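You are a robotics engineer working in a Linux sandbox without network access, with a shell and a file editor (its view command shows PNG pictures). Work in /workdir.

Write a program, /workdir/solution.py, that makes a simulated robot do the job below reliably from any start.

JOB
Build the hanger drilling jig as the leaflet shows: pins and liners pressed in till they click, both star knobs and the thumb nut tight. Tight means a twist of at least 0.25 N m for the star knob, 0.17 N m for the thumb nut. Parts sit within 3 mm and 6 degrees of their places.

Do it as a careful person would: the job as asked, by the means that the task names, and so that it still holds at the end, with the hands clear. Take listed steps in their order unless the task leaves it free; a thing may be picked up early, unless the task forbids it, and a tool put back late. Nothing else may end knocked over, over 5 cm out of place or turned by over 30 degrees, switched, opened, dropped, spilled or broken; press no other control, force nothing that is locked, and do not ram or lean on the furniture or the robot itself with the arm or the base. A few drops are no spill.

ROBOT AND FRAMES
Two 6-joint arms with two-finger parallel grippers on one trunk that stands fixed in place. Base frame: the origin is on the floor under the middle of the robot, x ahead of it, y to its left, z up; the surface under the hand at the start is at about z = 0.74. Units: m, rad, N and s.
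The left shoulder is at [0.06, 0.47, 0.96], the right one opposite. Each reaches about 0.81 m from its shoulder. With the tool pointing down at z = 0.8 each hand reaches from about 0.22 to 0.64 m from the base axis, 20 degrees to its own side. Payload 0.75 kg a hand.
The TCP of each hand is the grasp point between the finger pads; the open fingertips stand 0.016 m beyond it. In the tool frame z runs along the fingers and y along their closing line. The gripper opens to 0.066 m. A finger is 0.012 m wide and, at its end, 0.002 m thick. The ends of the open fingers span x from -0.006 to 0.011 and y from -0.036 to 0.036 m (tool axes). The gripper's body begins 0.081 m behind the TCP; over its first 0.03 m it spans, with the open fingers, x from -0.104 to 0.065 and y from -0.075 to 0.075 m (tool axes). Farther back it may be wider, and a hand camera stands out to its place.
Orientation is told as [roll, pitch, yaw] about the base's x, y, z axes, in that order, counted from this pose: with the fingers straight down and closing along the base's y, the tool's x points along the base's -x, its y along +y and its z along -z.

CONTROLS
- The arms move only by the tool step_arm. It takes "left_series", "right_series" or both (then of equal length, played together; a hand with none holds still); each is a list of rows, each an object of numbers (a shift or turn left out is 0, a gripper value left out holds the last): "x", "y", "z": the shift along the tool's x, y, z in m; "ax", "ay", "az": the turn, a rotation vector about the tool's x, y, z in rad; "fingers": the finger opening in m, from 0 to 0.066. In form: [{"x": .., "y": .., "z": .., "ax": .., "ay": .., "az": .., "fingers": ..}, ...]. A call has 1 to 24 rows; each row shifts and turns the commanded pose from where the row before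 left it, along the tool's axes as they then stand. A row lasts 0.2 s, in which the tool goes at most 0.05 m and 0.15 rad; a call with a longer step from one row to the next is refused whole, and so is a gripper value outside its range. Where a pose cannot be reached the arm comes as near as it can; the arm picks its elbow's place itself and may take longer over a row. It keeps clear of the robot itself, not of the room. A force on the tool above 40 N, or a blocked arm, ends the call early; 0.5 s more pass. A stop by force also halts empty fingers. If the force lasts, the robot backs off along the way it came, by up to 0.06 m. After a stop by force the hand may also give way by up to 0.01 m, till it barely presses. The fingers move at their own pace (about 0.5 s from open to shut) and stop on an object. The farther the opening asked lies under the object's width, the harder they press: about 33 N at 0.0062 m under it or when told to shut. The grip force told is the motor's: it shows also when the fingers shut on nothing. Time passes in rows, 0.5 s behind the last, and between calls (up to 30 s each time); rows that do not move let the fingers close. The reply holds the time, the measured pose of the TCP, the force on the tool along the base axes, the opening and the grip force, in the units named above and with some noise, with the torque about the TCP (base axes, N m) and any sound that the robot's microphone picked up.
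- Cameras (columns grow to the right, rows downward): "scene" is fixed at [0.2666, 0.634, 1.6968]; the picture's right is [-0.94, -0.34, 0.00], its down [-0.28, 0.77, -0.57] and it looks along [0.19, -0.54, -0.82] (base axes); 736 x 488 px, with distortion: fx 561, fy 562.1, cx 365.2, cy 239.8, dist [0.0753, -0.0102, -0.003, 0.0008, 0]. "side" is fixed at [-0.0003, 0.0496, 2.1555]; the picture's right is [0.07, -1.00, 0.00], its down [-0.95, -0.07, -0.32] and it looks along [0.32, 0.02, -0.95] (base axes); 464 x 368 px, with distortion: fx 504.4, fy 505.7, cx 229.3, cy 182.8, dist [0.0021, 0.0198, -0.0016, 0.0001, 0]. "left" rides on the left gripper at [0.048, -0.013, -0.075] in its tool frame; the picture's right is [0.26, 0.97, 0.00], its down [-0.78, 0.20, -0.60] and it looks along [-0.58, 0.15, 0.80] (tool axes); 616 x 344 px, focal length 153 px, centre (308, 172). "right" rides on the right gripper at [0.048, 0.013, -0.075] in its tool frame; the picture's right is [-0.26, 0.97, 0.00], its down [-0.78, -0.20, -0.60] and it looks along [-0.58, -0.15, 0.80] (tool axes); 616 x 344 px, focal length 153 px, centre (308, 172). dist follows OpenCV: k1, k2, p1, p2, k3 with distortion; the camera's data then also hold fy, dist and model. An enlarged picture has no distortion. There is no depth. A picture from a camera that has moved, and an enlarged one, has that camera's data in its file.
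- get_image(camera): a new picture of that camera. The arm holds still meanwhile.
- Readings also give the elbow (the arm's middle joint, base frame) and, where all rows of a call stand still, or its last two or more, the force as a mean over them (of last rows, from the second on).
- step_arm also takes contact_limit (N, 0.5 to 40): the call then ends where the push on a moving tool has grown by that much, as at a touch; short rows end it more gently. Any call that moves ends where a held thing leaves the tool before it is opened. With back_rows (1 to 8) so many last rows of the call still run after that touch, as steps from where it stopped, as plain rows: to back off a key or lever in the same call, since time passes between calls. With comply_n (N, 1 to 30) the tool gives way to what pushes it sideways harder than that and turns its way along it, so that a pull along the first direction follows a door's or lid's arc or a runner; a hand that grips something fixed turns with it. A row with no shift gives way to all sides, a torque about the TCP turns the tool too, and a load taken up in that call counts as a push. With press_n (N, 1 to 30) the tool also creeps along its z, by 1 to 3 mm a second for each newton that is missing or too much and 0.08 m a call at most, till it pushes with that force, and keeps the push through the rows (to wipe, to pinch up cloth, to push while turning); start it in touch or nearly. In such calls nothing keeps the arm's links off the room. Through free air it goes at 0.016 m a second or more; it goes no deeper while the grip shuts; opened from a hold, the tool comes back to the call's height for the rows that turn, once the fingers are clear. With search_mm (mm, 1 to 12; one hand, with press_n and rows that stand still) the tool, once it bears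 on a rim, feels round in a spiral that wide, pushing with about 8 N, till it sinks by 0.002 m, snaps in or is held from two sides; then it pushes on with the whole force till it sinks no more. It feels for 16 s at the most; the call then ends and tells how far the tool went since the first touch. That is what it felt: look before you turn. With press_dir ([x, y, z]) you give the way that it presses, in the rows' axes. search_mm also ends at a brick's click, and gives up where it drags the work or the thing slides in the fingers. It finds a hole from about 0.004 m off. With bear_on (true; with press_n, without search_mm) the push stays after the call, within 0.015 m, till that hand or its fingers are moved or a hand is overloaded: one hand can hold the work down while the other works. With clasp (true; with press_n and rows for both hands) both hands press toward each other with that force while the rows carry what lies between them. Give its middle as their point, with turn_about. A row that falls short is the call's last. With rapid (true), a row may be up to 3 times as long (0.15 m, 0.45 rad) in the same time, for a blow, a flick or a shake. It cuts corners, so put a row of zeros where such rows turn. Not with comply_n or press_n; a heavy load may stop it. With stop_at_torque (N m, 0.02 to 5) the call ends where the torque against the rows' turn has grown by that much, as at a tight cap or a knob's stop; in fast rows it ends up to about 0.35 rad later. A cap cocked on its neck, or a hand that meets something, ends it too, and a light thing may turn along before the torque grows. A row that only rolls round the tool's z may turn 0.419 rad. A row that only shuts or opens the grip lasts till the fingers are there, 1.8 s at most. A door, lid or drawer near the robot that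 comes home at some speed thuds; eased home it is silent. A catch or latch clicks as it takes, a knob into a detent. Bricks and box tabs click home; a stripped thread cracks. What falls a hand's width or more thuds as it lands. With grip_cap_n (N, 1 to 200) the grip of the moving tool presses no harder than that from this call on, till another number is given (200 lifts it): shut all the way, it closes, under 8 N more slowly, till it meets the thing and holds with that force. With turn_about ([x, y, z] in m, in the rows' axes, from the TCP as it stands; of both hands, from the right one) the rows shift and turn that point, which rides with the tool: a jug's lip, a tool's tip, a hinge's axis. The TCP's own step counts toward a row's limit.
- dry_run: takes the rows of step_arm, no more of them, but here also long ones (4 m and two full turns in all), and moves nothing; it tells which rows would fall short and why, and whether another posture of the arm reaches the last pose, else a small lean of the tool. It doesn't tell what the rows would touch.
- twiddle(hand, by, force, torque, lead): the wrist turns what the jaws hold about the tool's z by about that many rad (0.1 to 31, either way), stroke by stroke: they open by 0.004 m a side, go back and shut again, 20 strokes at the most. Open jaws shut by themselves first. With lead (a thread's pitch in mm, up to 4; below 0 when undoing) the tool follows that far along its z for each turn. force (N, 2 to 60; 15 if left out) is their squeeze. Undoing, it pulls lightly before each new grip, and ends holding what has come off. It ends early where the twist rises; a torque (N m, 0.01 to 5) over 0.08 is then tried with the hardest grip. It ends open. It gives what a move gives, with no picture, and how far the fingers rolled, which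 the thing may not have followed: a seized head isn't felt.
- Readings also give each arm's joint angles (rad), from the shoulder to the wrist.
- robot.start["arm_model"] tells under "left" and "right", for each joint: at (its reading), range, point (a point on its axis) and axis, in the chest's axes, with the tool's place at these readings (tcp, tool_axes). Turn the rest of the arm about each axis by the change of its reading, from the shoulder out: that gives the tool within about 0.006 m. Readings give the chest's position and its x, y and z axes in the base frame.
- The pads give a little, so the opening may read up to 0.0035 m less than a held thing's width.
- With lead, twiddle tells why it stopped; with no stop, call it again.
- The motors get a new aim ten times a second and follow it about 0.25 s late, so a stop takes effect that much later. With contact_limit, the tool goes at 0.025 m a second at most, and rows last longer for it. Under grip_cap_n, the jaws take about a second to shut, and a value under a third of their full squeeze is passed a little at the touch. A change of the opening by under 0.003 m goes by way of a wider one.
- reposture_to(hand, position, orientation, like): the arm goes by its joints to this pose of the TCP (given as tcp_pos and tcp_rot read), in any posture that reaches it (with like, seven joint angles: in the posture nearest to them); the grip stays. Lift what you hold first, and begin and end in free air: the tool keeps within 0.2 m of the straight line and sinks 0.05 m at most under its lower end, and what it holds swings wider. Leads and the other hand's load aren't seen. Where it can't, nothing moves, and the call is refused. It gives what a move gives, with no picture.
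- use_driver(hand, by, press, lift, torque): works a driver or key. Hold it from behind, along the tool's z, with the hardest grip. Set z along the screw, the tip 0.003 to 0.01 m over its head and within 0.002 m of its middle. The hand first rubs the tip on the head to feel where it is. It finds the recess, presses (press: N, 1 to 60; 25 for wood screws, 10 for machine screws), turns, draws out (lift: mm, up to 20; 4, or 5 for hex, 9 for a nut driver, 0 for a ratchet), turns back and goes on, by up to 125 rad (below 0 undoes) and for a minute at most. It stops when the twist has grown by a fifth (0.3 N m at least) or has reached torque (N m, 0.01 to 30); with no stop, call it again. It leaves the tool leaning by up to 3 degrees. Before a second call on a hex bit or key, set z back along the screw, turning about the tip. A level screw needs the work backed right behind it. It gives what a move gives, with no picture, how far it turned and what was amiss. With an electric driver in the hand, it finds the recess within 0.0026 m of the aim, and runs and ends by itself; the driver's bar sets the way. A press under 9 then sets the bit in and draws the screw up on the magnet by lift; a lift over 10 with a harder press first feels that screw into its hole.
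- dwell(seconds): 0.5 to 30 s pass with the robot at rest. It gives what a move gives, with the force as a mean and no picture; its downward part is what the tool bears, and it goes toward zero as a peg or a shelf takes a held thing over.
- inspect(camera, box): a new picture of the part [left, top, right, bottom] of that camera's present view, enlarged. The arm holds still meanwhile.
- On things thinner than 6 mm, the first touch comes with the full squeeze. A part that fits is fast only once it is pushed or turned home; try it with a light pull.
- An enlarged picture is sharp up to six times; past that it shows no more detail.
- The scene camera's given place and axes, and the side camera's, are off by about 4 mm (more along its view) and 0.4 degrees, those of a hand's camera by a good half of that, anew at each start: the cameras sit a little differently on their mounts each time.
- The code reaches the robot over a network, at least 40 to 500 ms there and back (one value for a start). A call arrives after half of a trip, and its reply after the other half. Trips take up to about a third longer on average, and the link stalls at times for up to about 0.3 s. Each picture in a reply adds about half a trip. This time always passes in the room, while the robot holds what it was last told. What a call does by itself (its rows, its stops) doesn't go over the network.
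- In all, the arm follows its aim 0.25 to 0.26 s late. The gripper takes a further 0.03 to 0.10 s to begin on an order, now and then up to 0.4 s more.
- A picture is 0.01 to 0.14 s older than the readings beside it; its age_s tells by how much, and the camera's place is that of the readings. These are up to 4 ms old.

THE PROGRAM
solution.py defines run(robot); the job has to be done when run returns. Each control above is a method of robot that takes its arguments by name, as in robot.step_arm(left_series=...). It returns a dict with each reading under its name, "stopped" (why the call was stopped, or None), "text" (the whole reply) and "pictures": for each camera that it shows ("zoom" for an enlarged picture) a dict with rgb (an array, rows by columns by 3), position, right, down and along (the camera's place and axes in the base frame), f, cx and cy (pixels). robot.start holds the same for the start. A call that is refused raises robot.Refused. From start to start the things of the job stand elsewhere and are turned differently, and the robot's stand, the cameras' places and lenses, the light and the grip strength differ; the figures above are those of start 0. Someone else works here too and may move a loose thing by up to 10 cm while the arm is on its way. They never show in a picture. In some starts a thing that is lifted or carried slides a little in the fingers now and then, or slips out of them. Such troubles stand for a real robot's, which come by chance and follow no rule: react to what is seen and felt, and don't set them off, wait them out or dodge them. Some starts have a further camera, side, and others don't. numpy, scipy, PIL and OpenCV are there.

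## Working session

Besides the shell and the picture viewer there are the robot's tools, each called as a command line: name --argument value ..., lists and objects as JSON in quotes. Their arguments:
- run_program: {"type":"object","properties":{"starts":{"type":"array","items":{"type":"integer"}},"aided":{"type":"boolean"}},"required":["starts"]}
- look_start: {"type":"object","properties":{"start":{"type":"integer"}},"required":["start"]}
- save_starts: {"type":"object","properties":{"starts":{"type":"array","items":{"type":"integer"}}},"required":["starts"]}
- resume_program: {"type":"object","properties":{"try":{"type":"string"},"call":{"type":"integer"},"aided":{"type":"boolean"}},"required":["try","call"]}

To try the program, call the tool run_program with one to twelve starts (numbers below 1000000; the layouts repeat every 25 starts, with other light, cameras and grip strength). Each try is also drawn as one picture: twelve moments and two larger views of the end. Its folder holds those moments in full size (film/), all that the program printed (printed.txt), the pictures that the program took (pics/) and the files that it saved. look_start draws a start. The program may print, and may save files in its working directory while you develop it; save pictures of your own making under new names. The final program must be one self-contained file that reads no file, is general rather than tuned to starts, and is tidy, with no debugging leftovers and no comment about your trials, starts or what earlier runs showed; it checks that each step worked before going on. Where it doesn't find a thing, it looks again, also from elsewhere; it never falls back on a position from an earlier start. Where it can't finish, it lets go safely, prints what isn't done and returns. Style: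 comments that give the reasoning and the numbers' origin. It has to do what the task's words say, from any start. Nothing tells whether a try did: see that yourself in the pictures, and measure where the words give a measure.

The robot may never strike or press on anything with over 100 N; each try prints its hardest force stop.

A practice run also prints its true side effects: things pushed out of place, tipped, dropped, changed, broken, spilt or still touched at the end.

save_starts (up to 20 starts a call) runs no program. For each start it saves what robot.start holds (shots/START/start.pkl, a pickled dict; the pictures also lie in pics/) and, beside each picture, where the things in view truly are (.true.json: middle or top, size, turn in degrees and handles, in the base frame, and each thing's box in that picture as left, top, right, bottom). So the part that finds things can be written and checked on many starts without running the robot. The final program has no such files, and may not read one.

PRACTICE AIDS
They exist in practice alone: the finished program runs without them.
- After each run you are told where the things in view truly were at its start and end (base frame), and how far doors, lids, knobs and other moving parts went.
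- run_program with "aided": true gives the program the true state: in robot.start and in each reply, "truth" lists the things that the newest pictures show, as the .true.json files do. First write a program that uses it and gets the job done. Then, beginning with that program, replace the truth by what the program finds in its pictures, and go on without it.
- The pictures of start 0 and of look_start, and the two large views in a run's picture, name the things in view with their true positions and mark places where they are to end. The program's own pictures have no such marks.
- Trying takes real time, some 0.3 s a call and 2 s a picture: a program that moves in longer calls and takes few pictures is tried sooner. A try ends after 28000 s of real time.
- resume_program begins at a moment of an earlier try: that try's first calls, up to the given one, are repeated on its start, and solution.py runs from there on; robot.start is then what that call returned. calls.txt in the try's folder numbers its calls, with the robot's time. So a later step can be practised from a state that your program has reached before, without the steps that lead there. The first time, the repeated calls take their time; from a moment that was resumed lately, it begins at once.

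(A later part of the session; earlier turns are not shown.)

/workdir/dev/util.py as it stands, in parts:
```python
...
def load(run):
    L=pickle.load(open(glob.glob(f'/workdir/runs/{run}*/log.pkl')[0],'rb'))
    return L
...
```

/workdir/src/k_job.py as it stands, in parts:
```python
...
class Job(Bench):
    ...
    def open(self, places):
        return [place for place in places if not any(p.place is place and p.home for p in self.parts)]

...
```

```bash
cd /workdir; cat src/h_plan.py src/f_room.py src/g_setup.py; cat dev/fake.py dev/x11.py dev/build.py
```

```text
# ---------------------------------------------------------------- choosing grasps

SLACK = 10 * MM  # how much wider than a part the jaws open round it
HOVER = 45 * MM
CARRY = 12  # the cost of one more carry, which takes time and may go wrong
# For the fingertips, the fingers and the body of the hand: the least height over things, and what
# it costs to pass them closer than so many millimetres. The dearest is a last resort: it may graze.
BERTHS = [(TIP, 0.7 * MM, {0: np.inf, 2: 25, 4: 1.5, 6: 1.5, 10: 0.7}),
          (FINGER, 3 * MM, {0: np.inf, 4: 25, 8: 5, 14: 2}),
          (BODY, 4 * MM, {2: np.inf, 6: 25, 12: 5, 20: 2})]
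STROKE = 72 * DEG  # a fifth of a turn brings the star knob's next lobe to the pad


@functools.cache
def grasps(kind):
    """The tool's poses in the part's frame, with the width held and what each costs."""
    found = []
    for rank, (height, width, frames) in enumerate(kind.grips):
        hand = np.vstack([pair(np.vstack([TIP, FINGER]), (width + 5) * MM), BODY])
        for frame in frames:
            G = shift(z=height * MM) @ frame @ turn(Y, np.arange(-180, 180, 5) * DEG) @ DOWN @ shift(*-PAD)
            found += [(T, width * MM, rank) for T in G[kind.shape.depth(apply(G, hand)).max(1) < -0.5 * MM]]
    return tuple(map(np.array, zip(*found)))


def beyond(value, soft, hard):
    """A cost that begins at soft, grows to 4 at hard and is endless past it."""
    share = np.maximum((value - soft) / (hard - soft), 0)
    return np.where(share > 1, np.inf, 4 * share ** 2)


def posture_cost(arm, tools):
    """Keeps off the ends of the reach and of the joints, the robot's own body and the wrist's dead point."""
    q = arm.joints(tools)
    bend = q[..., 2] + min(arm.errors[2], 0) - STRAIGHT
    # Found with dry_run: the robot keeps its hand 0.085 m off a box that ends at x = 0.1 and z = 0.78.
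    body = norm((apply(forward(arm.side, q), CORNERS)[..., [X, Z]] - [0.1, 0.78]).clip(0), axis=-1).min(-1)
    return (beyond(-body, -0.11, -0.092) + beyond(bend, 0.65, 0.25) + beyond(q[..., 2], 2.3, 2.62) + beyond(np.abs(q[..., 4]), 0.45, 0.15)
            + beyond(q[..., 4], 0, -0.6) + 2 * (q[..., 4] < 0) + beyond(q[..., 4], 1.8, 2.1) + beyond(q[..., 1], 0.97, 1.2)
            + beyond(np.abs(q[..., 3]), 1.3, 2.4) + beyond(np.abs(q[..., 5]), 1.7, 2.85))


def hand_cost(arm, tools, widths, relief, rise, turning=0):
    """What it costs to have the open hand at each pose, to come down by rise and to turn about the part."""
    lean = np.arccos(-tools[:, 2, 2].clip(-1, 1))
    cost = (lean / (30 * DEG)) ** 2 + (tools[:, 2, 1] / 0.12) ** 2
    cost += np.maximum(posture_cost(arm, tools), posture_cost(arm, shift(z=rise) @ tools) - 1)
    for first, angle in itertools.product(range(0, len(cost), 600), (0, turning / 2, turning) if turning else (0,)):
        ok = first + np.flatnonzero(np.isfinite(cost[first:first + 600]))  # in batches, to save memory
        T = tools[ok]
        if angle:
            pads = apply(T, PAD[None])[:, 0]
            T = turn(Z, -angle) @ T
            T[:, :3, 3] += pads - apply(T, PAD[None])[:, 0]
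            cost[ok] += posture_cost(arm, T) / 2
        T = T.astype(np.float32)
        sideways = (T[:, None, :3, 1] * (widths[ok, None, None] + SLACK) / 2).astype(np.float32)
        for points, margin, prices in BERTHS:
            if points is BODY:
                at = apply(T, np.float32(points))
            else:
                at = np.hstack([apply(T, np.float32(points * [1, s, 1])) + s * sideways for s in BOTH])
            for berth, price in prices.items():
                cost[ok[relief.headroom(at, berth) < margin]] += price
    return cost


def grasp_costs(arms, kind, T, relief, rise=HOVER, turning=0, fine=True):
    """For each arm and grasp of a part at T: the least cost, and the tool's pose that has it."""
    G, widths, ranks = grasps(kind)
    costs, tools = np.full((len(arms), len(G)), np.inf), np.zeros((len(arms), len(G), 4, 4))
    ways = T @ (kind.fine_twins if fine else kind.twins)[:, None] @ G
    # The jaws must be roughly level, and the fingers must point down by 15 degrees or more.
    usable = (np.abs(ways[..., 2, 1]) < (0.14 if kind.ways == 0 and not fine else 0.45)) & (ways[..., 2, 2] < -0.25)
    usable &= (ranks < 2) & (widths == widths[0]) | (not turning)  # screwing needs a full grip on the head
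    ways, g = ways[usable], np.nonzero(usable)[1]
    for a, arm in enumerate(arms):
        cost = hand_cost(arm, ways, widths[g], relief, rise, turning) + ranks[g] * 0.7
        order = np.argsort(-cost)
        costs[a, g[order]], tools[a, g[order]] = cost[order], ways[order]
    return costs, tools


def placing_costs(arms, kind, goal, depth, relief):
    """Putting in is the finer work, so its costs count double."""
    return 2 * grasp_costs(arms, kind, goal, relief, depth + 8 * MM, STROKE * (kind in SCREWED))[0]


def free_poses(kind, rests, relief, spots):
    """Poses in which the part could be laid down at these spots; other than upright, only at the first few."""
    poses = [shift(*spot) @ T for spot in spots for T in postures(kind, rests[:1])]
    poses = np.array(poses + [shift(*spot) @ T for spot in spots[:5] for T in postures(kind, rests[1:])[::2]])
    outline = apply(poses, kind.shape.points[::len(kind.shape.points) // 150 + 1])
    outline[..., 2] = TABLE
    return poses[relief.headroom(outline, 12) > -MM]


class Move:
    """One carry: this arm takes the part at the tool's pose, and brings it to the target."""

    def __init__(self, cost, arm, tool, width, target, last):
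        self.cost, self.arm, self.tool, self.width, self.target, self.last = cost, arm, tool, width, target, last


def plan(arms, part, goal, relief, spots, handicap):
    """The first move of the cheapest way to bring the part to the goal (a pose and a depth), or None.

    If no single grasp serves both ends, the part is laid down on the way, up to three times: to
    hand it to the other arm, to turn it round or to stand it up. With no goal it is just laid aside.
    """
    kind = part.kind
    first, tools = grasp_costs(arms, kind, part.T, relief)
    first, last = first + handicap, placing_costs(arms, kind, *goal, relief) if goal else np.zeros(1)
    total, targets = (first + (last if goal else np.inf))[None], (goal[0] if goal else part.T)[None]
    if total.min() > first.min() + last.min() + CARRY:
        upright = (part.T @ kind.twins)[:, 2, 2].max() > 0.9
        stops = free_poses(kind, kind.rests[:1] if upright else kind.rests + kind.tips, relief, spots)
        stops = stops[norm(stops[:, :2, 3] - part.T[:2, 3], axis=1) > 0.04 * (not goal)]
        between = np.reshape([grasp_costs(arms, kind, T, relief, fine=False)[0] for T in stops], (-1, *first.shape)) + CARRY / 2
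        rest = np.full(len(stops), np.inf) if goal else CARRY * (stops[:, 2, 2] < 0.9)
        for _ in range(3 if goal else 0):
            onward = np.minimum(last, (between + rest[:, None, None]).min(0, initial=np.inf))
            rest = (between + onward).min((1, 2), initial=np.inf)
            rest[kind.topples(stops)] = rest[stops[:, 2, 2] > 0.99].min(initial=np.inf) + CARRY
        total, targets = np.vstack([total, first + between + rest[:, None, None]]), np.vstack([targets, stops])
    k, a, g = np.unravel_index(total.argmin(), total.shape)
    if np.isfinite(total[k, a, g]):
        return Move(total[k, a, g], arms[a], tools[a, g], grasps(kind)[1][g], targets[k], k == 0)


# ---------------------------------------------------------------- keeping clear of things

def loft(sections, step):
    """Points on a body whose cross sections are the rectangles (x0, x1, y0, y1, z), in mm."""
    points = []
    for a, b in zip(sections, sections[1:]):
        for x0, x1, y0, y1, z in np.linspace(a, b, int(abs(a[4] - b[4]) / step) + 2):
            face = grid(np.linspace(x0, x1, int((x1 - x0) / step) + 2), np.linspace(y0, y1, int((y1 - y0) / step) + 2), [z])
            rim = np.ones(face.shape[:3], bool)
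            rim[1:-1, 1:-1] = z == sections[0][4]
            points.append(face[rim])
    return np.unique(np.vstack(points), axis=0) * MM


# The hand in the tool's frame, from the task's figures and from pictures: one fingertip, the rest
# of that finger, then the rail, the camera, the bracket opposite it and the wrist.
TIP = loft([(0, 10.5, 0, 2, 15.5), (-6, 13, 1.5, 8, 0), (-12, 18, 3, 14, -16)], 6)
FINGER = loft([(-14, 20, 3, 16, -22), (-27, 29, 6, 28, -52), (-27, 29, 6, 28, -70)], 14)
BODY = np.vstack([loft([(-25, 31, -76, 76, -78), (-25, 31, -76, 76, -110)], 17),
                  loft([(38, 65, -26, 26, -73), (38, 68, -26, 26, -90), (40, 60, -26, 26, -115)], 17),
                  loft([(-104, -98, -25, 25, -96), (-117, -50, -25, 25, -123)], 19),
                  loft([(-35, 35, -45, 45, -125), (-35, 35, -45, 45, -235)], 40)])
CORNERS = BODY[ConvexHull(BODY).vertices]


def pair(points, opening):
    return np.vstack([(points + [0, opening / 2, 0]) * [1, side, 1] for side in BOTH])


class Relief:
    """How high things stand over the table, in cells of 2 mm."""
    CORNER, CELL, SIZE = np.array([0.1, -0.75]), 2 * MM, (425, 750)

    def __init__(self, heights=None):
        self.heights = np.full(self.SIZE, TABLE, np.float32) if heights is None else heights.copy()
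        self.widened = {}

    @classmethod
    def cells(cls, points):
        index = ((points[..., :2] - cls.CORNER) / cls.CELL).astype(int)
        return index[..., 0].clip(0, cls.SIZE[0] - 1), index[..., 1].clip(0, cls.SIZE[1] - 1)

    def add(self, points):
        np.maximum.at(self.heights, self.cells(points), points[:, 2])
        self.widened = {}

    def headroom(self, points, berth):
        """The least height of the points over anything within berth (mm) of them."""
        if berth not in self.widened:
            self.widened[berth] = cv2.dilate(self.heights, disc(berth))
        return (points[..., 2] - self.widened[berth][self.cells(points)]).min(-1)


def bulk(arm, opening=None):
    """Points on the hand and on what it holds, in the tool's frame."""
    points = [pair(np.vstack([TIP, FINGER]), opening or arm.opening)[::2], BODY]
    if arm.part:
        points.append(apply(arm.held, arm.part.kind.skin[::len(arm.part.kind.skin) // 300 + 1]))
    return np.vstack(points)


def clear_over(T, points, relief, least):
    """T, raised by least or more, till the points are over all things near them."""
    return shift(z=np.clip(8 * MM - relief.headroom(apply(T, points), 16), least, 95 * MM)) @ T


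def travel(arm, q, relief):
    """Goes to q by the joints, with a stop or two at which the shoulder is raised if things are in the way.

    The way is kept low, so that a part that slips out does not fall far.
    """
    start, share = arm.q, np.linspace(0, 1, 41)
    T = arm.hand_at(start + share[:, None] * (q - start))
    room, height = relief.headroom(apply(T, bulk(arm)), 16), T[:, 2, 3]
    wanted = np.minimum(room[0] + 0.2 * share, room[-1] + 0.2 * (1 - share)).clip(None, 25 * MM) - 5 * MM
    # reposture_to takes another way, or none, if the tool would sink 0.05 m under its lower end.
    lift = np.maximum(wanted - room, height[[0, -1]].min() - 0.035 - height).clip(0, 0.15)
    lift = lift / norm(T[:, :2, 3] - shoulder(arm.side)[:2, 3], axis=1)
    stops, raised = (), 0
    if lift.any():
        ways = [(s,) for s in share[4:-1:4]] + [(a, b) for a in (0.02, 0.1, 0.25) for b in (0.75, 0.9, 0.98)]
        needs = [(lift[1:-1] / np.interp(share[1:-1], [0, *w, 1], [0] + [1] * len(w) + [0])).max() for w in ways]
        raised, stops = min(zip(needs, ways), key=lambda way: way[0] + 0.04 * len(way[1]))
    note('travel', arm=arm.name, start=start, q=q, stops=stops, raised=raised, room=room)  #DBG
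    for stop in [start + s * (q - start) - [0, raised, 0, 0, 0, 0] for s in stops] + [q]:
        arm.swing(stop, high=True)


# ---------------------------------------------------------------- finding the base and calibrating on it

class Stuck(Exception):
    """The job cannot go on."""


def within_reach(arm, T, span=0.575):
    """T, drawn in towards the shoulder if the wrist would be farther off than span."""
    wrist = T[:3, 3] - HAND * T[:3, 2] - shoulder(arm.side)[:3, 3]
    inward = max(0, 1 - np.sqrt(max(span ** 2 - wrist[2] ** 2, 0)) / norm(wrist[:2]))
    return shift(*-inward * wrist[:2]) @ T


def bearing(arm, point):
    x, y, _ = point - shoulder(arm.side)[:3, 3]
    return np.arctan2(y, x)


def parked(arm):
    """Out to the side and back, off the table and out of the cameras' way."""
    return backward(arm.side, shift(0.22, 0.55 * arm.side, 1.04) @ leaning(0.45 * arm.side, 0))


def find_base(robot):
    """Looks for the base square to the robot first, then turned any way, then with the other fixed camera."""
    fits = []
    for camera, most in (('scene', 5), ('scene', 90), ('side', 90)):
        if camera in robot.start['pictures'] and not any(fit.score > 0.45 for fit in fits):
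            size = np.array(robot.start['pictures'][camera]['rgb'].shape[1::-1])
            whole = enlarge(robot, camera, size, np.array([0 * size, size]))
            guesses = [shift(0.5, 0, TABLE) @ turn(Z, yaw * DEG) for yaw in range(-most, most + 1, 5)]
            fits.append(locate([whole], BASE.shape, guesses, spread(20, 20, 2, 0.3, 0.3, 3), 0.35, 5 * MM))
            note('base', view=pack(whole), T=fits[-1].T)  #DBG
            say('base', mmdeg(gap(fits[-1].T, np.eye(4))), fits[-1].score)  #DBG
    fit = max(fits, key=lambda fit: fit.score)
    if fit.score < 0.35:
        raise Stuck('the base was not found')
    return shift(*fit.T[:2, 3], TABLE) @ turn(Z, gap(fit.T, np.eye(4))[5])


# Each sight of the base: the yaw off the arm's bearing and the lean (degrees), and the distance (m).
# They differ widely so that every joint's error shows; the first ones keep well clear of everything.
SIGHTS = [(0, 25, 0.24), (0, 40, 0.34), (45, 35, 0.22), (70, 10, 0.17), (0, 0, 0.17), (-70, 10, 0.17),
          (-45, 35, 0.2), (0, 36, 0.17)]


def facing(arm, point, yaw, lean, distance, past=0):
    """The tool's pose that points at the point, or a little past it, from that distance if the arm gets there."""
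    return within_reach(arm, pose(point) @ leaning(bearing(arm, point) + yaw * DEG, lean * DEG) @ shift(-past, 0, -distance))


def calibrate(arm, base, relief):
    middle = apply(base, np.array([0, 0, 0.02]))
    guesses = [nudge(base, spread(0, 0, z, 0, 0, yaw)) for z in range(-40, 41, 20) for yaw in range(-8, 9, 4)]
    views = []
    for sight in SIGHTS:
        travel(arm, arm.joints(facing(arm, middle, *sight)), relief)
        view = arm.look(middle, 0.14)
        rough = len(arm.sightings) < 3
        fit = locate([view], BASE.shape, guesses if rough else [base], spread(30, 30, 30, 6, 6, 6),
                     0.08 if rough else 0.02, 5 * MM, most=6 if rough else 3)
        if fit.score > 0.5:
            arm.calibrate(view, base, Fit([view], BASE.shape, fit.T, spread(30, 30, 30, 6, 6, 6), reaches=(4,)))
        views.append(view)
    if len(arm.sightings) < 5:
        raise Stuck(f'the {arm.name} hand camera does not see the base')
    for view in views:
        view.T = arm.hand_at(view.q) @ arm.mount
    say('misfit', '%.2f' % arm.misfit.std(), len(arm.sightings))  #DBG
    return views


# Where the left hand's camera stands to survey the table, and the point on it that it looks at.
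# Each point of the table is seen from two sides at least.
STATIONS = [((0.47, 0.22, 1.08), (0.66, 0.22)), ((0.42, 0.20, 1.08), (0.49, 0.20)), ((0.31, 0.22, 1.08), (0.33, 0.22)),
            ((0.24, 0.42, 1.05), (0.39, 0.36)), ((0.30, 0.45, 1.05), (0.61, 0.36))]
BAND = 145  # the fingers leave this many rows free at the top of a hand camera's picture


def look_wide(arm):
    """Two pictures side by side of the free band."""
    arm.rest()
    return [arm.view(np.array([[left, 0], [left + 250, BAND]])) for left in (70, 296)]


def survey_from(arm, eye, target, relief):
    """Looks from the eye with the target in the middle of the free band."""
    x, y, z = np.r_[target, TABLE] - eye
    tilt = np.arctan2(np.hypot(x, y), -z) + np.arctan2(arm.wide.centre[1] - BAND / 2, arm.wide.f)
    camera = pose(eye) @ leaning(np.arctan2(y, x), tilt) @ turn(Z, np.pi / 2)
    travel(arm, arm.joints(within_reach(arm, camera @ inv(arm.mount))), relief)
    return look_wide(arm)


def survey(arm, relief, aside=(0, 0, 0)):
    mirror = np.array([1, arm.side, 1])
    return [view for eye, target in STATIONS
            for view in survey_from(arm, np.add(eye, aside) * mirror, target * mirror[:2], relief)]


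def look_round(arm, point, radius, relief):
    """Pictures from several sides of what lies within radius of the point, or else of all that is round it.

    The hand stays well above anything that may stand unseen.
    """
    views, leans = [], np.arange(-20, 50, 10)
    yaws, distance, past = ((-60, 0, 60), 0.17, 20 * MM) if radius else ((-75, -25, 25, 75), 0.24, 45 * MM)
    for yaw in yaws:
        tools = np.array([facing(arm, point, yaw, lean, distance, past) for lean in leans])
        cost = posture_cost(arm, tools) + ((leans - 20) / 15) ** 2
        cost[relief.headroom(apply(tools, bulk(arm)), 20) < 25 * MM] = np.inf
        if np.isfinite(cost.min()):
            travel(arm, arm.joints(tools[cost.argmin()]), relief)
            views += [arm.look(point, radius)] if radius else look_wide(arm)
    return views
NAMES = {'stop pin': PIN, 'thick washer': WASHER, 'brass liner': LINER, 'drill bushing': BUSHING, 'thumb nut': NUT,
         'star knob': KNOB, 'keeper bar': KEEPER, 'riser block': RISER, 'backing strip': STRIP, 'guide plate': PLATE}
def true_pose(t, yaw=None):
    k = NAMES[t['name']]
    yaw = t['yaw'] + 90 * (k.ways == 2) - 90 * (k.ways == 5) if yaw is None else yaw
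    return pose(t['centre']) @ turn(Z, yaw * DEG) @ turn(Y, t['tilt'] * DEG) @ shift(*-k.middle)
def truly(arm, kind, goal, fresh=False):
    if fresh and arm.robot.start.get('truth'): arm.robot.get_image(camera=arm.name)
    th = [t for t in arm.robot.last.get('truth', []) if NAMES.get(t['name']) is kind]
    if th:
        t = min(th, key=lambda t: norm(np.array(t['centre']) - goal[:3, 3])); say('   truth', t['centre'], t['yaw'], t['tilt'])
class Spy:
    def __init__(self, robot): self.robot, self.start, self.Refused, self.last, self.n = robot, robot.start, robot.Refused, {}, 0
    def __getattr__(self, name):
        def call(**kw):
            self.n += 1
            r = getattr(self.robot, name)(**kw)
            if r.get('truth'): self.last = r; note('truth', things=r['truth'])
            return r
        return call
_run = run
def run(robot):
    try: _run(Spy(robot))
    finally: dump()
import sys,glob,re
def text(extra=(),debug=True,upto='z'):
    s=''.join(open(f).read() for f in sorted(glob.glob('/workdir/src/[a-y]_*.py')) if f.split('/')[-1][0]<=upto)
    s+=''.join('\n'+open(f).read() for f in extra)
    if not debug:
        s=re.sub(r'(?ms)^[ ]*#DBG\{\n.*?^[ ]*#DBG\}\n','',s)
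        s=''.join(l for l in s.splitlines(True) if '#DBG' not in l)
    return s
if __name__=='__main__':
    a=sys.argv[1:]
    s=text([x for x in a if x!='final'],'final' not in a)
    compile(s,'solution.py','exec'); open('/workdir/solution.py','w').write(s); print(len(s.splitlines()),'lines')
```

```bash
cd /workdir/runs; grep -n "MISHAP\|MOVE" 039_start280/say.txt | cut -c1-200; awk '$1>1150 && $1<1260' 039_start280/say.txt | cut -c1-230 | head -90
```

```text
8: 221.5 MOVE liner right cost 23.5 [383. -24. 740.]
15: 259.4 MOVE stop pin right cost 11.3 
61: 422.1 MISHAP the stop pin sits badly in the fingers
64: 465.8 MOVE stop pin right cost 14.1 
79: 512.8 MOVE stop pin right cost 11.0 
148: 735.3 MOVE backing strip right cost 12.0 
160: 762.5 MOVE riser left cost 4.4 
240:1014.4 MOVE riser left cost 12.2 [320.  -6. 740.]
247:1046.0 MOVE riser right cost 2.2 
261:1088.0 MOVE guide plate left cost 5.3 
287:1192.6 MISHAP the left arm was stopped (stopped in row 2 (left hand): the force on the tool passed its limit at 40 N (the readings are from after the stop); the commanded pose is now the measured 
289:1196.6 MISHAP the left arm was stopped (stopped (left hand): the force on the tool passed its limit at 40 N (the readings are from after the stop); the commanded pose is now the measured one)
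291:1200.7 MISHAP the left arm was stopped (stopped (left hand): the force on the tool passed its limit at 40 N (the readings are from after the stop); the commanded pose is now the measured one)
293:1204.4 MISHAP the left arm was stopped (stopped (left hand): the force on the tool passed its limit at 40 N (the readings are from after the stop); the commanded pose is now the measured one)
295:1208.0 MISHAP the left arm was stopped (stopped (left hand): the force on the tool passed its limit at 40 N (the readings are from after the stop); the commanded pose is now the measured one)
297:1212.0 MISHAP the left arm was stopped (stopped (left hand): the arm was blocked; the commanded pose is now the measured one)
299:1215.7 MISHAP the left arm was stopped (stopped (left hand): the force on the tool passed its limit at 40 N (the readings are from after the stop); the commanded pose is now the measured one)
301:1219.4 MISHAP the left arm was stopped (stopped (left hand): the force on the tool passed its limit at 40 N (the readings are from after the stop); the commanded pose is now the measured one)
303:1222.9 MISHAP the left arm was stopped (stopped (left hand): the force on the tool passed its limit at 40 N (the readings are from after the stop); the commanded pose is now the measured one)
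305:1226.7 MISHAP the left arm was stopped (stopped (left hand): the force on the tool passed its limit at 40 N (the readings are from after the stop); the commanded pose is now the measured one)
308:1273.5 MOVE guide plate right cost 5.7 
1150.6     rubbed [ 4.5  3.8 21.   0.4  0.4  0.3] F [ 14.9 -16.1  -5. ] M [0.8 1.4 1.1] w 5.4
1152.0 TRIAL plate 3 rub z -8.5 [ 0.8 -0.2  0.1] [ 6.   3.5 21.2  0.  -0.   0.5]
1157.8 TRIAL plate 0 peck [ 0.4 -0.9  0.7] [ 4.9  3.4 21.4  0.3 -0.2  1. ]
1164.0 TRIAL plate 1 peck [-1.2 -2.5 -0.6] [ 4.   3.4 22.1  0.5 -0.1 -0.1]
1166.4   held [-0.6 -0.   0.1  0.3 -2.   0.5] 0.44 412 or [ -2.7  -0.5   1.9  -0.1 -10.8  -2.3] 0.75 opening 5.4
1166.4   holder [-0.4  0.3  1.   0.  -0.  -0. ] 0.82 134
1173.6 TRIAL plate 2 peck [ 1.3  1.9 -0.1] [ 1.7  0.4 24.3 -0.5 -0.2 -0.2]
1178.7 TRIAL plate 3 peck [-0.5 -0.6 -1.2] [-0.9  0.9 12.9  0.4  0.5 -1.1]
1185.4     miss [ 0.8 -2.8 29.5 -0.9 -0.8 -0.1] F [ 16.  -15.9  -0.5] M [ 2.5  1.9 -1.2] w 5.4
1191.1     rubbed [-0.6  0.4 24.   0.8  0.8  0.9] F [ 0.4 -0.6 -4.7] M [ 0.6  1.8 -1.5] w 5.4
1192.6    >> stopped in row 2 (left hand): the force on the tool passed its limit at 40 N (the readings are from after the stop); the commanded pose is now the measured one []
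1192.6 MISHAP the left arm was stopped (stopped in row 2 (left hand): the force on the tool passed its limit at 40 N (the readings are from after the stop); the commanded pose is now the measured one)
1196.6    >> stopped (left hand): the force on the tool passed its limit at 40 N (the readings are from after the stop); the commanded pose is now the measured one ['stopped (left hand): the force on the tool passed its limit at 4
1196.6 MISHAP the left arm was stopped (stopped (left hand): the force on the tool passed its limit at 40 N (the readings are from after the stop); the commanded pose is now the measured one)
1200.7    >> stopped (left hand): the force on the tool passed its limit at 40 N (the readings are from after the stop); the commanded pose is now the measured one ['stopped (left hand): the force on the tool passed its limit at 4
1200.7 MISHAP the left arm was stopped (stopped (left hand): the force on the tool passed its limit at 40 N (the readings are from after the stop); the commanded pose is now the measured one)
1204.4    >> stopped (left hand): the force on the tool passed its limit at 40 N (the readings are from after the stop); the commanded pose is now the measured one ['stopped (left hand): the force on the tool passed its limit at 4
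1204.4 MISHAP the left arm was stopped (stopped (left hand): the force on the tool passed its limit at 40 N (the readings are from after the stop); the commanded pose is now the measured one)
1208.0    >> stopped (left hand): the force on the tool passed its limit at 40 N (the readings are from after the stop); the commanded pose is now the measured one ['stopped (left hand): the force on the tool passed its limit at 4
1208.0 MISHAP the left arm was stopped (stopped (left hand): the force on the tool passed its limit at 40 N (the readings are from after the stop); the commanded pose is now the measured one)
1212.0    >> stopped (left hand): the arm was blocked; the commanded pose is now the measured one ['stopped (left hand): the arm was blocked; the commanded pose is now the measured one']
1212.0 MISHAP the left arm was stopped (stopped (left hand): the arm was blocked; the commanded pose is now the measured one)
1215.7    >> stopped (left hand): the force on the tool passed its limit at 40 N (the readings are from after the stop); the commanded pose is now the measured one ['stopped (left hand): the force on the tool passed its limit at 4
1215.7 MISHAP the left arm was stopped (stopped (left hand): the force on the tool passed its limit at 40 N (the readings are from after the stop); the commanded pose is now the measured one)
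1219.4    >> stopped (left hand): the force on the tool passed its limit at 40 N (the readings are from after the stop); the commanded pose is now the measured one ['stopped (left hand): the force on the tool passed its limit at 4
1219.4 MISHAP the left arm was stopped (stopped (left hand): the force on the tool passed its limit at 40 N (the readings are from after the stop); the commanded pose is now the measured one)
1222.9    >> stopped (left hand): the force on the tool passed its limit at 40 N (the readings are from after the stop); the commanded pose is now the measured one ['stopped (left hand): the force on the tool passed its limit at 4
1222.9 MISHAP the left arm was stopped (stopped (left hand): the force on the tool passed its limit at 40 N (the readings are from after the stop); the commanded pose is now the measured one)
1226.7    >> stopped (left hand): the force on the tool passed its limit at 40 N (the readings are from after the stop); the commanded pose is now the measured one ['stopped (left hand): the force on the tool passed its limit at 4
1226.7 MISHAP the left arm was stopped (stopped (left hand): the force on the tool passed its limit at 40 N (the readings are from after the stop); the commanded pose is now the measured one)
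1253.2 displaced []
```

```bash
cd /workdir/runs; for r in 039_start288 039_start290 039_start294; do echo $r; grep "MISHAP\|MOVE" $r/say.txt | cut -c1-200; done
```

```text
039_start288
 236.7 MOVE bushing right cost 16.5 [395.  69. 740.]
 276.6 MOVE stop pin right cost 11.3 
 390.1 MISHAP the right arm refused a move (it found no way there; nothing moved)
 428.5 MOVE stop pin right cost 14.3 
 500.2 MISHAP the stop pin would not go in
 566.5 MOVE stop pin right cost 13.5 
 651.7 MISHAP the stop pin would not go in
 687.1 MOVE stop pin right cost 15.2 
 727.7 MOVE stop pin right cost 32.9 [295.  83. 748.]
 757.2 MOVE stop pin right cost 19.8 
 942.0 MOVE backing strip right cost 11.6 
1020.7 MISHAP the backing strip would not go in
1059.2 MOVE backing strip right cost 11.5 
1099.8 MOVE riser left cost 4.7 
1226.3 MOVE riser left cost 12.2 [371.   0. 740.]
1253.2 MOVE riser right cost 2.2 
1288.1 MOVE guide plate left cost 5.4 
1373.8 MISHAP the left arm was stopped (stopped in row 3 (left hand): the force on the tool passed its limit at 40 N (the readings are from after the stop); the commanded pose is now the measured one)
1377.3 MISHAP the left arm was stopped (stopped (left hand): the force on the tool passed its limit at 40 N (the readings are from after the stop); the commanded pose is now the measured one)
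1380.4 MISHAP the left arm was stopped (stopped (left hand): the force on the tool passed its limit at 40 N (the readings are from after the stop); the commanded pose is now the measured one)
1383.6 MISHAP the left arm was stopped (stopped (left hand): the force on the tool passed its limit at 40 N (the readings are from after the stop); the commanded pose is now the measured one)
1386.9 MISHAP the left arm was stopped (stopped (left hand): the force on the tool passed its limit at 40 N (the readings are from after the stop); the commanded pose is now the measured one)
1390.0 MISHAP the left arm was stopped (stopped (left hand): the force on the tool passed its limit at 40 N (the readings are from after the stop); the commanded pose is now the measured one)
1393.5 MISHAP the left arm was stopped (stopped (left hand): the force on the tool passed its limit at 40 N (the readings are from after the stop); the commanded pose is now the measured one)
1435.0 MOVE guide plate right cost 5.6 
1505.8 MISHAP the guide plate is not seen in its place
039_start290
 241.6 MOVE stop pin right cost 11.9 
 333.9 MISHAP the right arm refused a move (it found no way there; nothing moved)
 381.0 MOVE stop pin right cost 11.2 
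 430.9 MOVE stop pin right cost 8.3 
 649.6 MOVE liner right cost 6.5 [353.   6. 740.]
 680.0 MOVE backing strip left cost 24.5 [302. -27. 740.]
 710.8 MOVE backing strip right cost 12.5 
 752.7 MOVE riser left cost 3.6 
 938.6 MOVE riser left cost 12.1 [302. -27. 740.]
 976.1 MOVE riser right cost 2.1 
1022.3 MOVE guide plate left cost 6.1 
039_start294
 184.8 MOVE bushing right cost 21.3 [377. -78. 740.]
 211.8 MISHAP the fingers came down on something
 243.2 MOVE bushing right cost 21.7 [377. -78. 740.]
 272.0 MISHAP the fingers came down on something
 303.9 MOVE bushing left cost 24.7 [377. -78. 740.]
 351.6 MOVE stop pin left cost 12.5 
 447.0 MISHAP the left arm refused a move (it found no way there; nothing moved)
 483.9 MOVE stop pin left cost 13.8 
 521.2 MOVE stop pin right cost 24.6 
 735.6 MISHAP the stop pin would not go in
 770.8 MOVE stop pin left cost 16.8 
 832.9 MOVE backing strip left cost 12.8 
 870.4 MOVE riser left cost 0.6 
1024.5 MOVE riser left cost 13.3 [383.  60. 740.]
1037.6 MISHAP the riser is not where it was
1067.6 MOVE riser left cost 13.8 [383.  60. 740.]
1095.9 MOVE riser right cost 3.7 
1133.7 MOVE guide plate left cost 4.1 
```

```bash
cd /workdir/dev; cat > t_tmp.py <<'E'
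import pickle,sys,numpy as np
np.set_printoptions(precision=3,suppress=True,linewidth=200)
L=pickle.load(open('/workdir/runs/%s/log.pkl'%sys.argv[1],'rb'))
a,b=map(float,sys.argv[2:4])
for e in L:
    if a<e['t']<b and e['tag']=='swing': print(round(e['t'],1),e['was'],(e['aim']-e['was'])*1e3,(e['got']-e['was'])*1e3,e['force'],e['torque'])
E
python3 t_tmp.py 039_start280 1180 1240; python3 t_tmp.py 039_start288 1370 1400; awk '$1>1340 && $1<1375' ../runs/039_start288/say.txt | cut -c1-200;  awk '$1>1430 && $1<1510' ../runs/039_start288/say.txt | cut -c1-200; grep -n "1196.6 " ../runs/039_start280/say.txt | cut -c1-900
```

```text
1182.5 [0.816 1.136 0.378 0.033 1.204 0.088] [  0.686 -63.436  -2.695  -2.347 -12.568  -3.688] [  0.583 -13.157  23.905  -3.441 -13.624   3.078] [ 12.2 -13.   -7.3] [0.11 0.08 0.03]
1183.5 [0.816 1.122 0.402 0.029 1.19  0.091] [ -4.507 -16.706 -46.599   4.694   5.213 -12.773] [ -0.782   9.948 -37.27    5.366  18.506 -10.683] [-13.9  13.9  -3.1] [-0.04 -0.06  0.14]
1193.6 [0.815 1.161 0.41  0.031 1.162 0.09 ] [  0.    -35.549 -18.173   3.819 -10.135   0.144] [ -0.899   9.265 -10.656   5.142   1.101  -3.741] [ 10.2 -10.4  -3.8] [ 0.07  0.18 -0.04]
1196.6 [0.814 1.221 0.196 0.037 1.311 0.087] [  -4.52  -219.819   21.882  -10.606  -27.389   37.628] [ -0.302 -43.422 113.486  -0.739 -68.901  22.434] [-7.8  8.9 -5.7] [-0.2  -0.1   0.09]
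1197.6 [0.814 1.178 0.309 0.036 1.242 0.11 ] [  0.    -35.561 -18.168   4.357 -10.229   0.172] [  -1.931   41.054 -101.063    3.468   54.425    1.688] [-1.5  2.1 -1.3] [0.09 0.23 0.04]
1200.7 [0.815 1.168 0.297 0.043 1.278 0.109] [  -7.04  -176.61    22.451   21.688  -27.623  -39.573] [ -5.66   -9.927  52.536  14.465 -37.834 -26.984] [ 11.1 -10.8   1. ] [ 0.06  0.17 -0.1 ]
1201.7 [0.81  1.158 0.349 0.058 1.24  0.082] [  0.    -35.459 -18.109   6.123  -9.81    0.191] [ -1.687   8.074 -16.565   4.316   8.192  -1.538] [ 0.5 -0.1 -3. ] [ 0.13 -0.03  0.02]
1204.4 [0.809 1.158 0.348 0.066 1.249 0.078] [  -2.256 -224.328   17.263   -7.999  -23.386   40.887] [  1.724 -20.619  43.286  -0.612 -16.73   29.104] [-9.7 10.1 -2.9] [-0.05  0.02  0.1 ]
1205.4 [0.811 1.137 0.391 0.066 1.233 0.108] [  0.    -35.351 -18.066   6.867  -9.501   0.226] [ -1.26    6.254 -11.363   3.576   2.644  -0.401] [ 12.3 -10.9  -2.3] [0.18 0.02 0.1 ]
1208.0 [0.812 1.177 0.299 0.079 1.312 0.106] [ -10.565 -219.933   21.434   23.484  -28.878  -36.693] [ -5.388 -15.524  43.823  18.019 -27.052 -28.171] [ 4.4 -4.1 -1.6] [-0.08 -0.1  -0.11]
1209.1 [0.807 1.162 0.343 0.097 1.285 0.078] [  0.    -35.334 -17.952   9.589  -8.84    0.265] [ 1.238 -6.323 11.323  2.902 -4.342 -0.008] [-10.   11.1  -4.6] [-0.05 -0.09  0.05]
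1212.0 [0.81  1.171 0.25  0.103 1.37  0.082] [  -8.121 -155.527   28.901   28.085  -30.208  -41.011] [ -0.352  -6.321   7.407  22.065 -13.246 -35.083] [-2.3  4.8 -0.7] [-0.1  -0.13 -0.11]
1213.0 [0.809 1.165 0.258 0.125 1.356 0.047] [  0.    -35.226 -17.936  12.053  -9.061   0.301] [ -2.699  25.123 -13.469   6.      2.1     5.422] [ 3.4 -3.1 -9.3] [0.13 0.06 0.05]
1215.7 [0.809 1.154 0.291 0.136 1.363 0.048] [  -8.541 -207.094   25.715   28.412  -32.349  -33.558] [ -2.155   1.906   4.796  21.357   1.691 -23.222] [-7.5  8.3 -3.3] [-0.15 -0.04 -0.11]
1216.7 [0.807 1.156 0.296 0.157 1.364 0.025] [  0.    -35.138 -17.819  14.846  -8.197   0.351] [  0.326  51.415 -99.803   7.585  44.97    8.993] [ 2.7 -2.2 -5.1] [ 0.11  0.06 -0.05]
1219.4 [0.808 1.158 0.265 0.169 1.402 0.029] [   5.576 -226.347   23.975   -3.388  -28.564   40.271] [  1.01  -19.905  25.632  -8.574  -8.037  36.899] [-6.1  7.4 -3.1] [-0.06 -0.01 -0.08]
1220.5 [0.809 1.138 0.291 0.161 1.394 0.065] [  0.    -34.994 -17.774  15.245  -8.043   0.383] [ -0.936  30.718 -65.393  12.037  26.637   1.48 ] [-0.6  0.1 -4.1] [ 0.02 -0.07  0.03]
1222.9 [0.809 1.157 0.25  0.172 1.408 0.067] [  -8.804 -202.298   26.119   30.754  -31.86   -35.888] [ -3.83  -26.895  84.828  21.467 -47.774 -33.462] [ 7.2 -7.3 -5.2] [0.01 0.15 0.06]
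1224.0 [0.805 1.13  0.335 0.194 1.36  0.034] [  0.    -35.029 -17.791  18.028  -7.961   0.433] [ -0.289   9.328 -43.346   5.829  22.635   1.794] [-9.4  8.9 -3.2] [-0.05 -0.17 -0.04]
1226.7 [0.805 1.13  0.307 0.207 1.4   0.035] [  -9.93  -208.398   22.662   31.209  -31.559  -30.918] [ -2.943  -1.24   25.893  19.77   -9.915 -26.872] [-9.3 10.2 -4.1] [-0.14 -0.02 -0.08]
1227.7 [0.802 1.129 0.333 0.227 1.39  0.008] [  0.    -34.927 -17.682  20.909  -7.305   0.485] [  1.584  11.07  -13.552  12.242   0.767   4.499] [ 8.  -7.3 -3.6] [0.09 0.02 0.09]
1230.3 [0.804 1.133 0.288 0.239 1.443 0.013] [  -0.065 -124.439   23.841   34.268  -29.25   -32.965] [ -0.005 -87.357  69.668  26.295 -46.568 -28.449] [ 10.8 -12.1  -5.7] [ 0.   -0.04  0.12]
1232.8 [ 0.804  1.046  0.357  0.265  1.396 -0.015] [   -2.897  -567.579  1346.579   396.26   -762.536 -1213.767] [    1.74   -521.811  1353.188   387.033  -762.087 -1205.748] [ 9.2 -9.7 -8.5] [0.1  0.09 0.01]
1233.9 [ 0.805  0.524  1.71   0.652  0.634 -1.221] [  -6.098  -43.535  152.317   48.154  -87.828 -145.392] [  -1.835   -1.269  154.878   44.309  -83.845 -140.066] [ 6.2 -8.  -9.6] [ 0.07  0.12 -0.01]
1370.7 [0.824 1.187 0.26  0.012 1.283 0.041] [ -5.704  15.043 -99.126  -4.925  31.374  -5.644] [ -2.401   5.487 -11.03    1.811   5.599  -4.475] [-4.7  4.3 -1.6] [-0.07 -0.03  0.14]
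1371.5 [0.821 1.193 0.249 0.014 1.289 0.037] [   4.698   23.668 -118.092   -9.506   42.249    5.543] [  2.626  -4.925  38.334  -4.758 -28.222   0.821] [ 6.4 -5.6 -5.6] [ 0.07  0.12 -0.04]
1374.6 [0.822 1.182 0.368 0.012 1.196 0.035] [  0.    -35.578 -18.122   2.123  -9.836   0.056] [-0.095 -3.187  3.253 -0.186 -6.058 -0.187] [ 6.5 -6.2 -3.3] [0.27 0.2  0.02]
1377.3 [0.824 1.175 0.3   0.01  1.28  0.038] [   9.532 -158.179   25.937  -15.802  -29.622   35.107] [  5.184 -13.494  35.721 -15.768 -25.016  28.836] [  9.2 -10.3  -2.3] [0.03 0.   0.01]
1378.2 [ 0.829  1.162  0.335 -0.006  1.255  0.066] [  0.    -35.446 -18.088   0.641  -9.717   0.042] [ -1.407   3.753 -22.502   2.654  14.563  -0.429] [-10.8  12.9  -3.4] [-0.09  0.01  0.06]
1380.4 [ 0.829  1.174  0.292 -0.003  1.295  0.066] [   9.87  -151.466   24.997  -16.018  -27.389   37.998] [  4.416 -26.243  73.878  -9.221 -47.452  24.816] [ 6.3 -6.4 -1.1] [-0.09  0.    0.11]
1381.2 [ 0.834  1.147  0.366 -0.012  1.247  0.091] [  0.    -35.38  -18.061   0.126  -9.512   0.046] [-0.48  -4.448  2.352 -0.375 -3.884 -0.489] [ 5.4 -6.1 -2.6] [0.19 0.16 0.03]
1383.6 [ 0.836  1.143  0.341 -0.014  1.282  0.091] [   9.54  -146.365   24.632  -17.005  -28.049   35.844] [  5.54    3.356  26.15  -10.946 -16.845  28.741] [-3.6  2.2 -6.4] [-0.22 -0.08  0.02]
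1384.4 [ 0.841  1.147  0.367 -0.025  1.265  0.12 ] [  0.    -35.321 -17.995  -0.892  -9.104   0.038] [  0.491 -14.015  31.626   0.882 -24.781   0.451] [ 12.7 -14.6  -0.5] [ 0.2   0.17 -0.03]
1386.9 [ 0.842  1.161  0.279 -0.024  1.336  0.116] [  -7.121 -151.252   28.772   19.469  -29.633  -41.891] [ -1.312   5.958  23.518  20.113  -9.623 -35.144] [-9.5 10.2 -2.8] [-0.03 -0.08  0.02]
1387.7 [ 0.841  1.167  0.302 -0.004  1.326  0.081] [  0.    -35.284 -17.912   0.842  -8.716   0.051] [  0.221   2.491 -12.271  -1.01   10.858   0.431] [-5.5  6.  -4.8] [ 0.   -0.04 -0.01]
1390.0 [ 0.844  1.164  0.284 -0.003  1.356  0.082] [  -4.825 -142.822   26.316   19.397  -29.329  -37.577] [ -0.121 -14.862  73.886  14.658 -43.204 -29.853] [  9.9 -10.7  -5.7] [ 0.12  0.07 -0.09]
1390.8 [0.843 1.149 0.358 0.012 1.313 0.052] [  0.    -35.191 -17.839   2.158  -8.165   0.061] [ -0.446  15.115 -53.339   1.269  29.126   0.407] [-10.3  10.7  -3.3] [-0.06 -0.06 -0.12]
1393.5 [0.846 1.163 0.284 0.011 1.384 0.055] [  -2.637 -128.73    27.414   20.197  -31.175  -32.891] [ -1.03   -8.566  35.113  15.677 -21.563 -22.486] [ 2.3 -1.1 -1.2] [ 0.04  0.15 -0.02]
1394.3 [0.845 1.155 0.319 0.027 1.363 0.032] [  0.    -35.113 -17.759   3.43   -7.766   0.078] [ -0.336  16.134 -55.436   1.217  29.332  -1.787] [-7.8  7.8 -1.8] [-0.01 -0.04  0.  ]
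1396.4 [0.845 1.171 0.242 0.027 1.433 0.032] [   9.718 -129.196   25.804  -13.709  -26.65    40.245] [  2.483 -42.999  13.055  -8.442  -3.726  27.682] [  3.6  -3.4 -11.4] [-0.13 -0.05 -0.1 ]
1398.8 [0.847 1.128 0.255 0.018 1.429 0.059] [ 258.826 -675.195 1495.61  -604.543 -663.768 1515.929] [ 254.274 -632.045 1500.463 -595.354 -663.613 1513.033] [  6.5 -11.1  -8.5] [ 0.08  0.1  -0.03]
1399.8 [ 1.102  0.496  1.755 -0.577  0.765  1.572] [ 33.142 -44.341 164.359 -71.094 -71.392 173.66 ] [ 30.997  -3.862 160.589 -61.585 -64.453 167.882] [ 5.2 -8.8 -9.8] [ 0.09  0.03 -0.03]
1342.0 TRIAL plate 3 peck [-1.   2.2 -0.1] [-0.9  2.2 17.1  0.   0.  -0.1]
1347.2     miss [ 3.3 -2.2 28.8 -0.9 -0.6 -0.3] F [-6.7  6.7  3. ] M [0.8 1.7 0. ] w 5.4
1352.6     rubbed [-2.3  2.1 15.5  1.1  1.4  0.5] F [ 14.9 -14.4  -4. ] M [ 3.   2.8 -1.1] w 5.4
1353.8 TRIAL plate 0 rub z -14.0 [ 1.6  0.5 -0.4] [-0.   1.6 12.9  0.7  0.7 -0.3]
1359.0     miss [ 4.5 -0.2 28.6 -0.6 -0.5  1.6] F [-6.7  8.2  4.3] M [-0.6  1.3  0.6] w 5.4
1364.4     rubbed [-1.7  3.  14.6  1.3  0.9  0.9] F [ 19.1 -21.4  -6.6] M [ 0.7  1.7 -1.8] w 5.4
1365.9 TRIAL plate 1 rub z -14.9 [0.6 0.3 1.3] [-1.   2.5 12.8  0.7  0.5  1.4]
1368.3   held [-1.1  0.6  0.4 -1.4 -3.7  1. ] 0.54 442 or [-1.9 -0.1  1.6  0.8 -6.8  1. ] 0.75 opening 5.4
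1368.3   holder [ 0.1 -0.1  0.5  0.  -0.  -0.1] 0.80 76
1372.3 TRIAL plate 2 peck [1.3 0.3 0.1] [-0.1  1.3 14.9  0.3  0.4 -0.1]
1373.8    >> stopped in row 3 (left hand): the force on the tool passed its limit at 40 N (the readings are from after the stop); the commanded pose is now the measured one []
1373.8 MISHAP the left arm was stopped (stopped in row 3 (left hand): the force on the tool passed its limit at 40 N (the readings are from after the stop); the commanded pose is now the measured one)
1435.0 identify  plate [314. 115. 758.]  plate 1.0:0.82
1435.0 MOVE guide plate right cost 5.6 
1456.2 pick guide plate right lean 25 q [ 1.2  0.9  1.   0.1  0.8 -0.3] seen [-0.2  0.  -0.1  0.   0.1 -0. ] 0.81
1461.8   gripped 5.4 32.9 off [-0.8 -0.9 -1.7 -0.4 -0.1  0.2]
1463.0   place cost 0.7
1467.1   held [ 0.5 -0.2 -0.2  0.4 -1.   0. ] 0.83 406 or [ 0.4 -0.2 -0.3  0.4 -1.1  0. ] 0.83 opening 5.4
1467.1   holder [-0.1  0.2  0.3 -0.   0.  -0.1] 0.74 165
1472.3     peck [0. 0.] from [ 0.6  0.1 31.5] [ 3.9  1.9 29.   0.7 -0.9 -0.1] F [7.3 5.1 8.1] M [-1.6  3.3  1.1] w 5.4
1472.3    truth [0.525, -0.028, 0.851] -90.0 1
1474.8     peck [-0.5 -0.2] from [ 0.3 -0.2 31.3] [ 1.9  1.3 28.5  0.6 -0.4 -0.1] F [0.4 0.2 7.4] M [-2.1  3.  -1.5] w 5.4
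1474.8    truth [0.523, -0.029, 0.851] -91.0 1
1479.6     peck [-1.  0.] from [-1.   0.4 30.9] [ 1.7  0.6 27.1  0.5 -0.7 -0.2] F [ 0.1 -1.3  6.9] M [-0.6  3.2  1. ] w 5.4
1479.6    truth [0.523, -0.03, 0.849] -91.0 1
1484.5     peck [-0.5 -1.2] from [-0.5 -1.5 31.4] [ 0.1 -0.2 24.6  0.4 -0.3 -0.1] F [1.5 0.3 3.4] M [0.6 2.4 0.1] w 5.4
1489.9     wriggled [12.4 -2.7 12.6  1.7 -1.5 -1.2] F [14.6  9.5  0.9] M [ 0.1  0.7 -1.2] w 5.8
1491.5     down [12.8 -2.8  8.6  1.3 -1.7 -0.9] F [-6.5 -8.4 -0.4] M [ 2.2 -0.9 -1.3] w 5.8
1497.1     wriggled [12.3 -2.9  4.1  1.1 -1.1 -1.3] F [14.9 11.1 -2.5] M [ 0.7  1.  -0.5] w 5.8
1498.7     down [12.3 -2.9  3.6  1.1 -1.4 -0.9] F [10.7  6.9 -6.3] M [ 3.  -2.4 -0.6] w 5.8
1502.7     jiggled [10.9 -4.2  1.8  0.9 -1.1 -1. ] F [18.2 15.4 -2.9] M [-2.   0.2 -1.3] w 5.8
1505.8   holder [ 0.1 -0.2  0.1  0.   0.   0. ] 0.69 341
1505.8   CHECK [-0.4 -0.3  0.1  0.8  1.6 -0. ] 0.22 626
1505.8    truth [0.535, -0.032, 0.822] -100.0 0
1505.8 MISHAP the guide plate is not seen in its place
288:1196.6    >> stopped (left hand): the force on the tool passed its limit at 40 N (the readings are from after the stop); the commanded pose is now the measured one ['stopped (left hand): the force on the tool passed its limit at 40 N (the readings are from after the stop); the commanded pose is now the measured one']
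289:1196.6 MISHAP the left arm was stopped (stopped (left hand): the force on the tool passed its limit at 40 N (the readings are from after the stop); the commanded pose is now the measured one)
```

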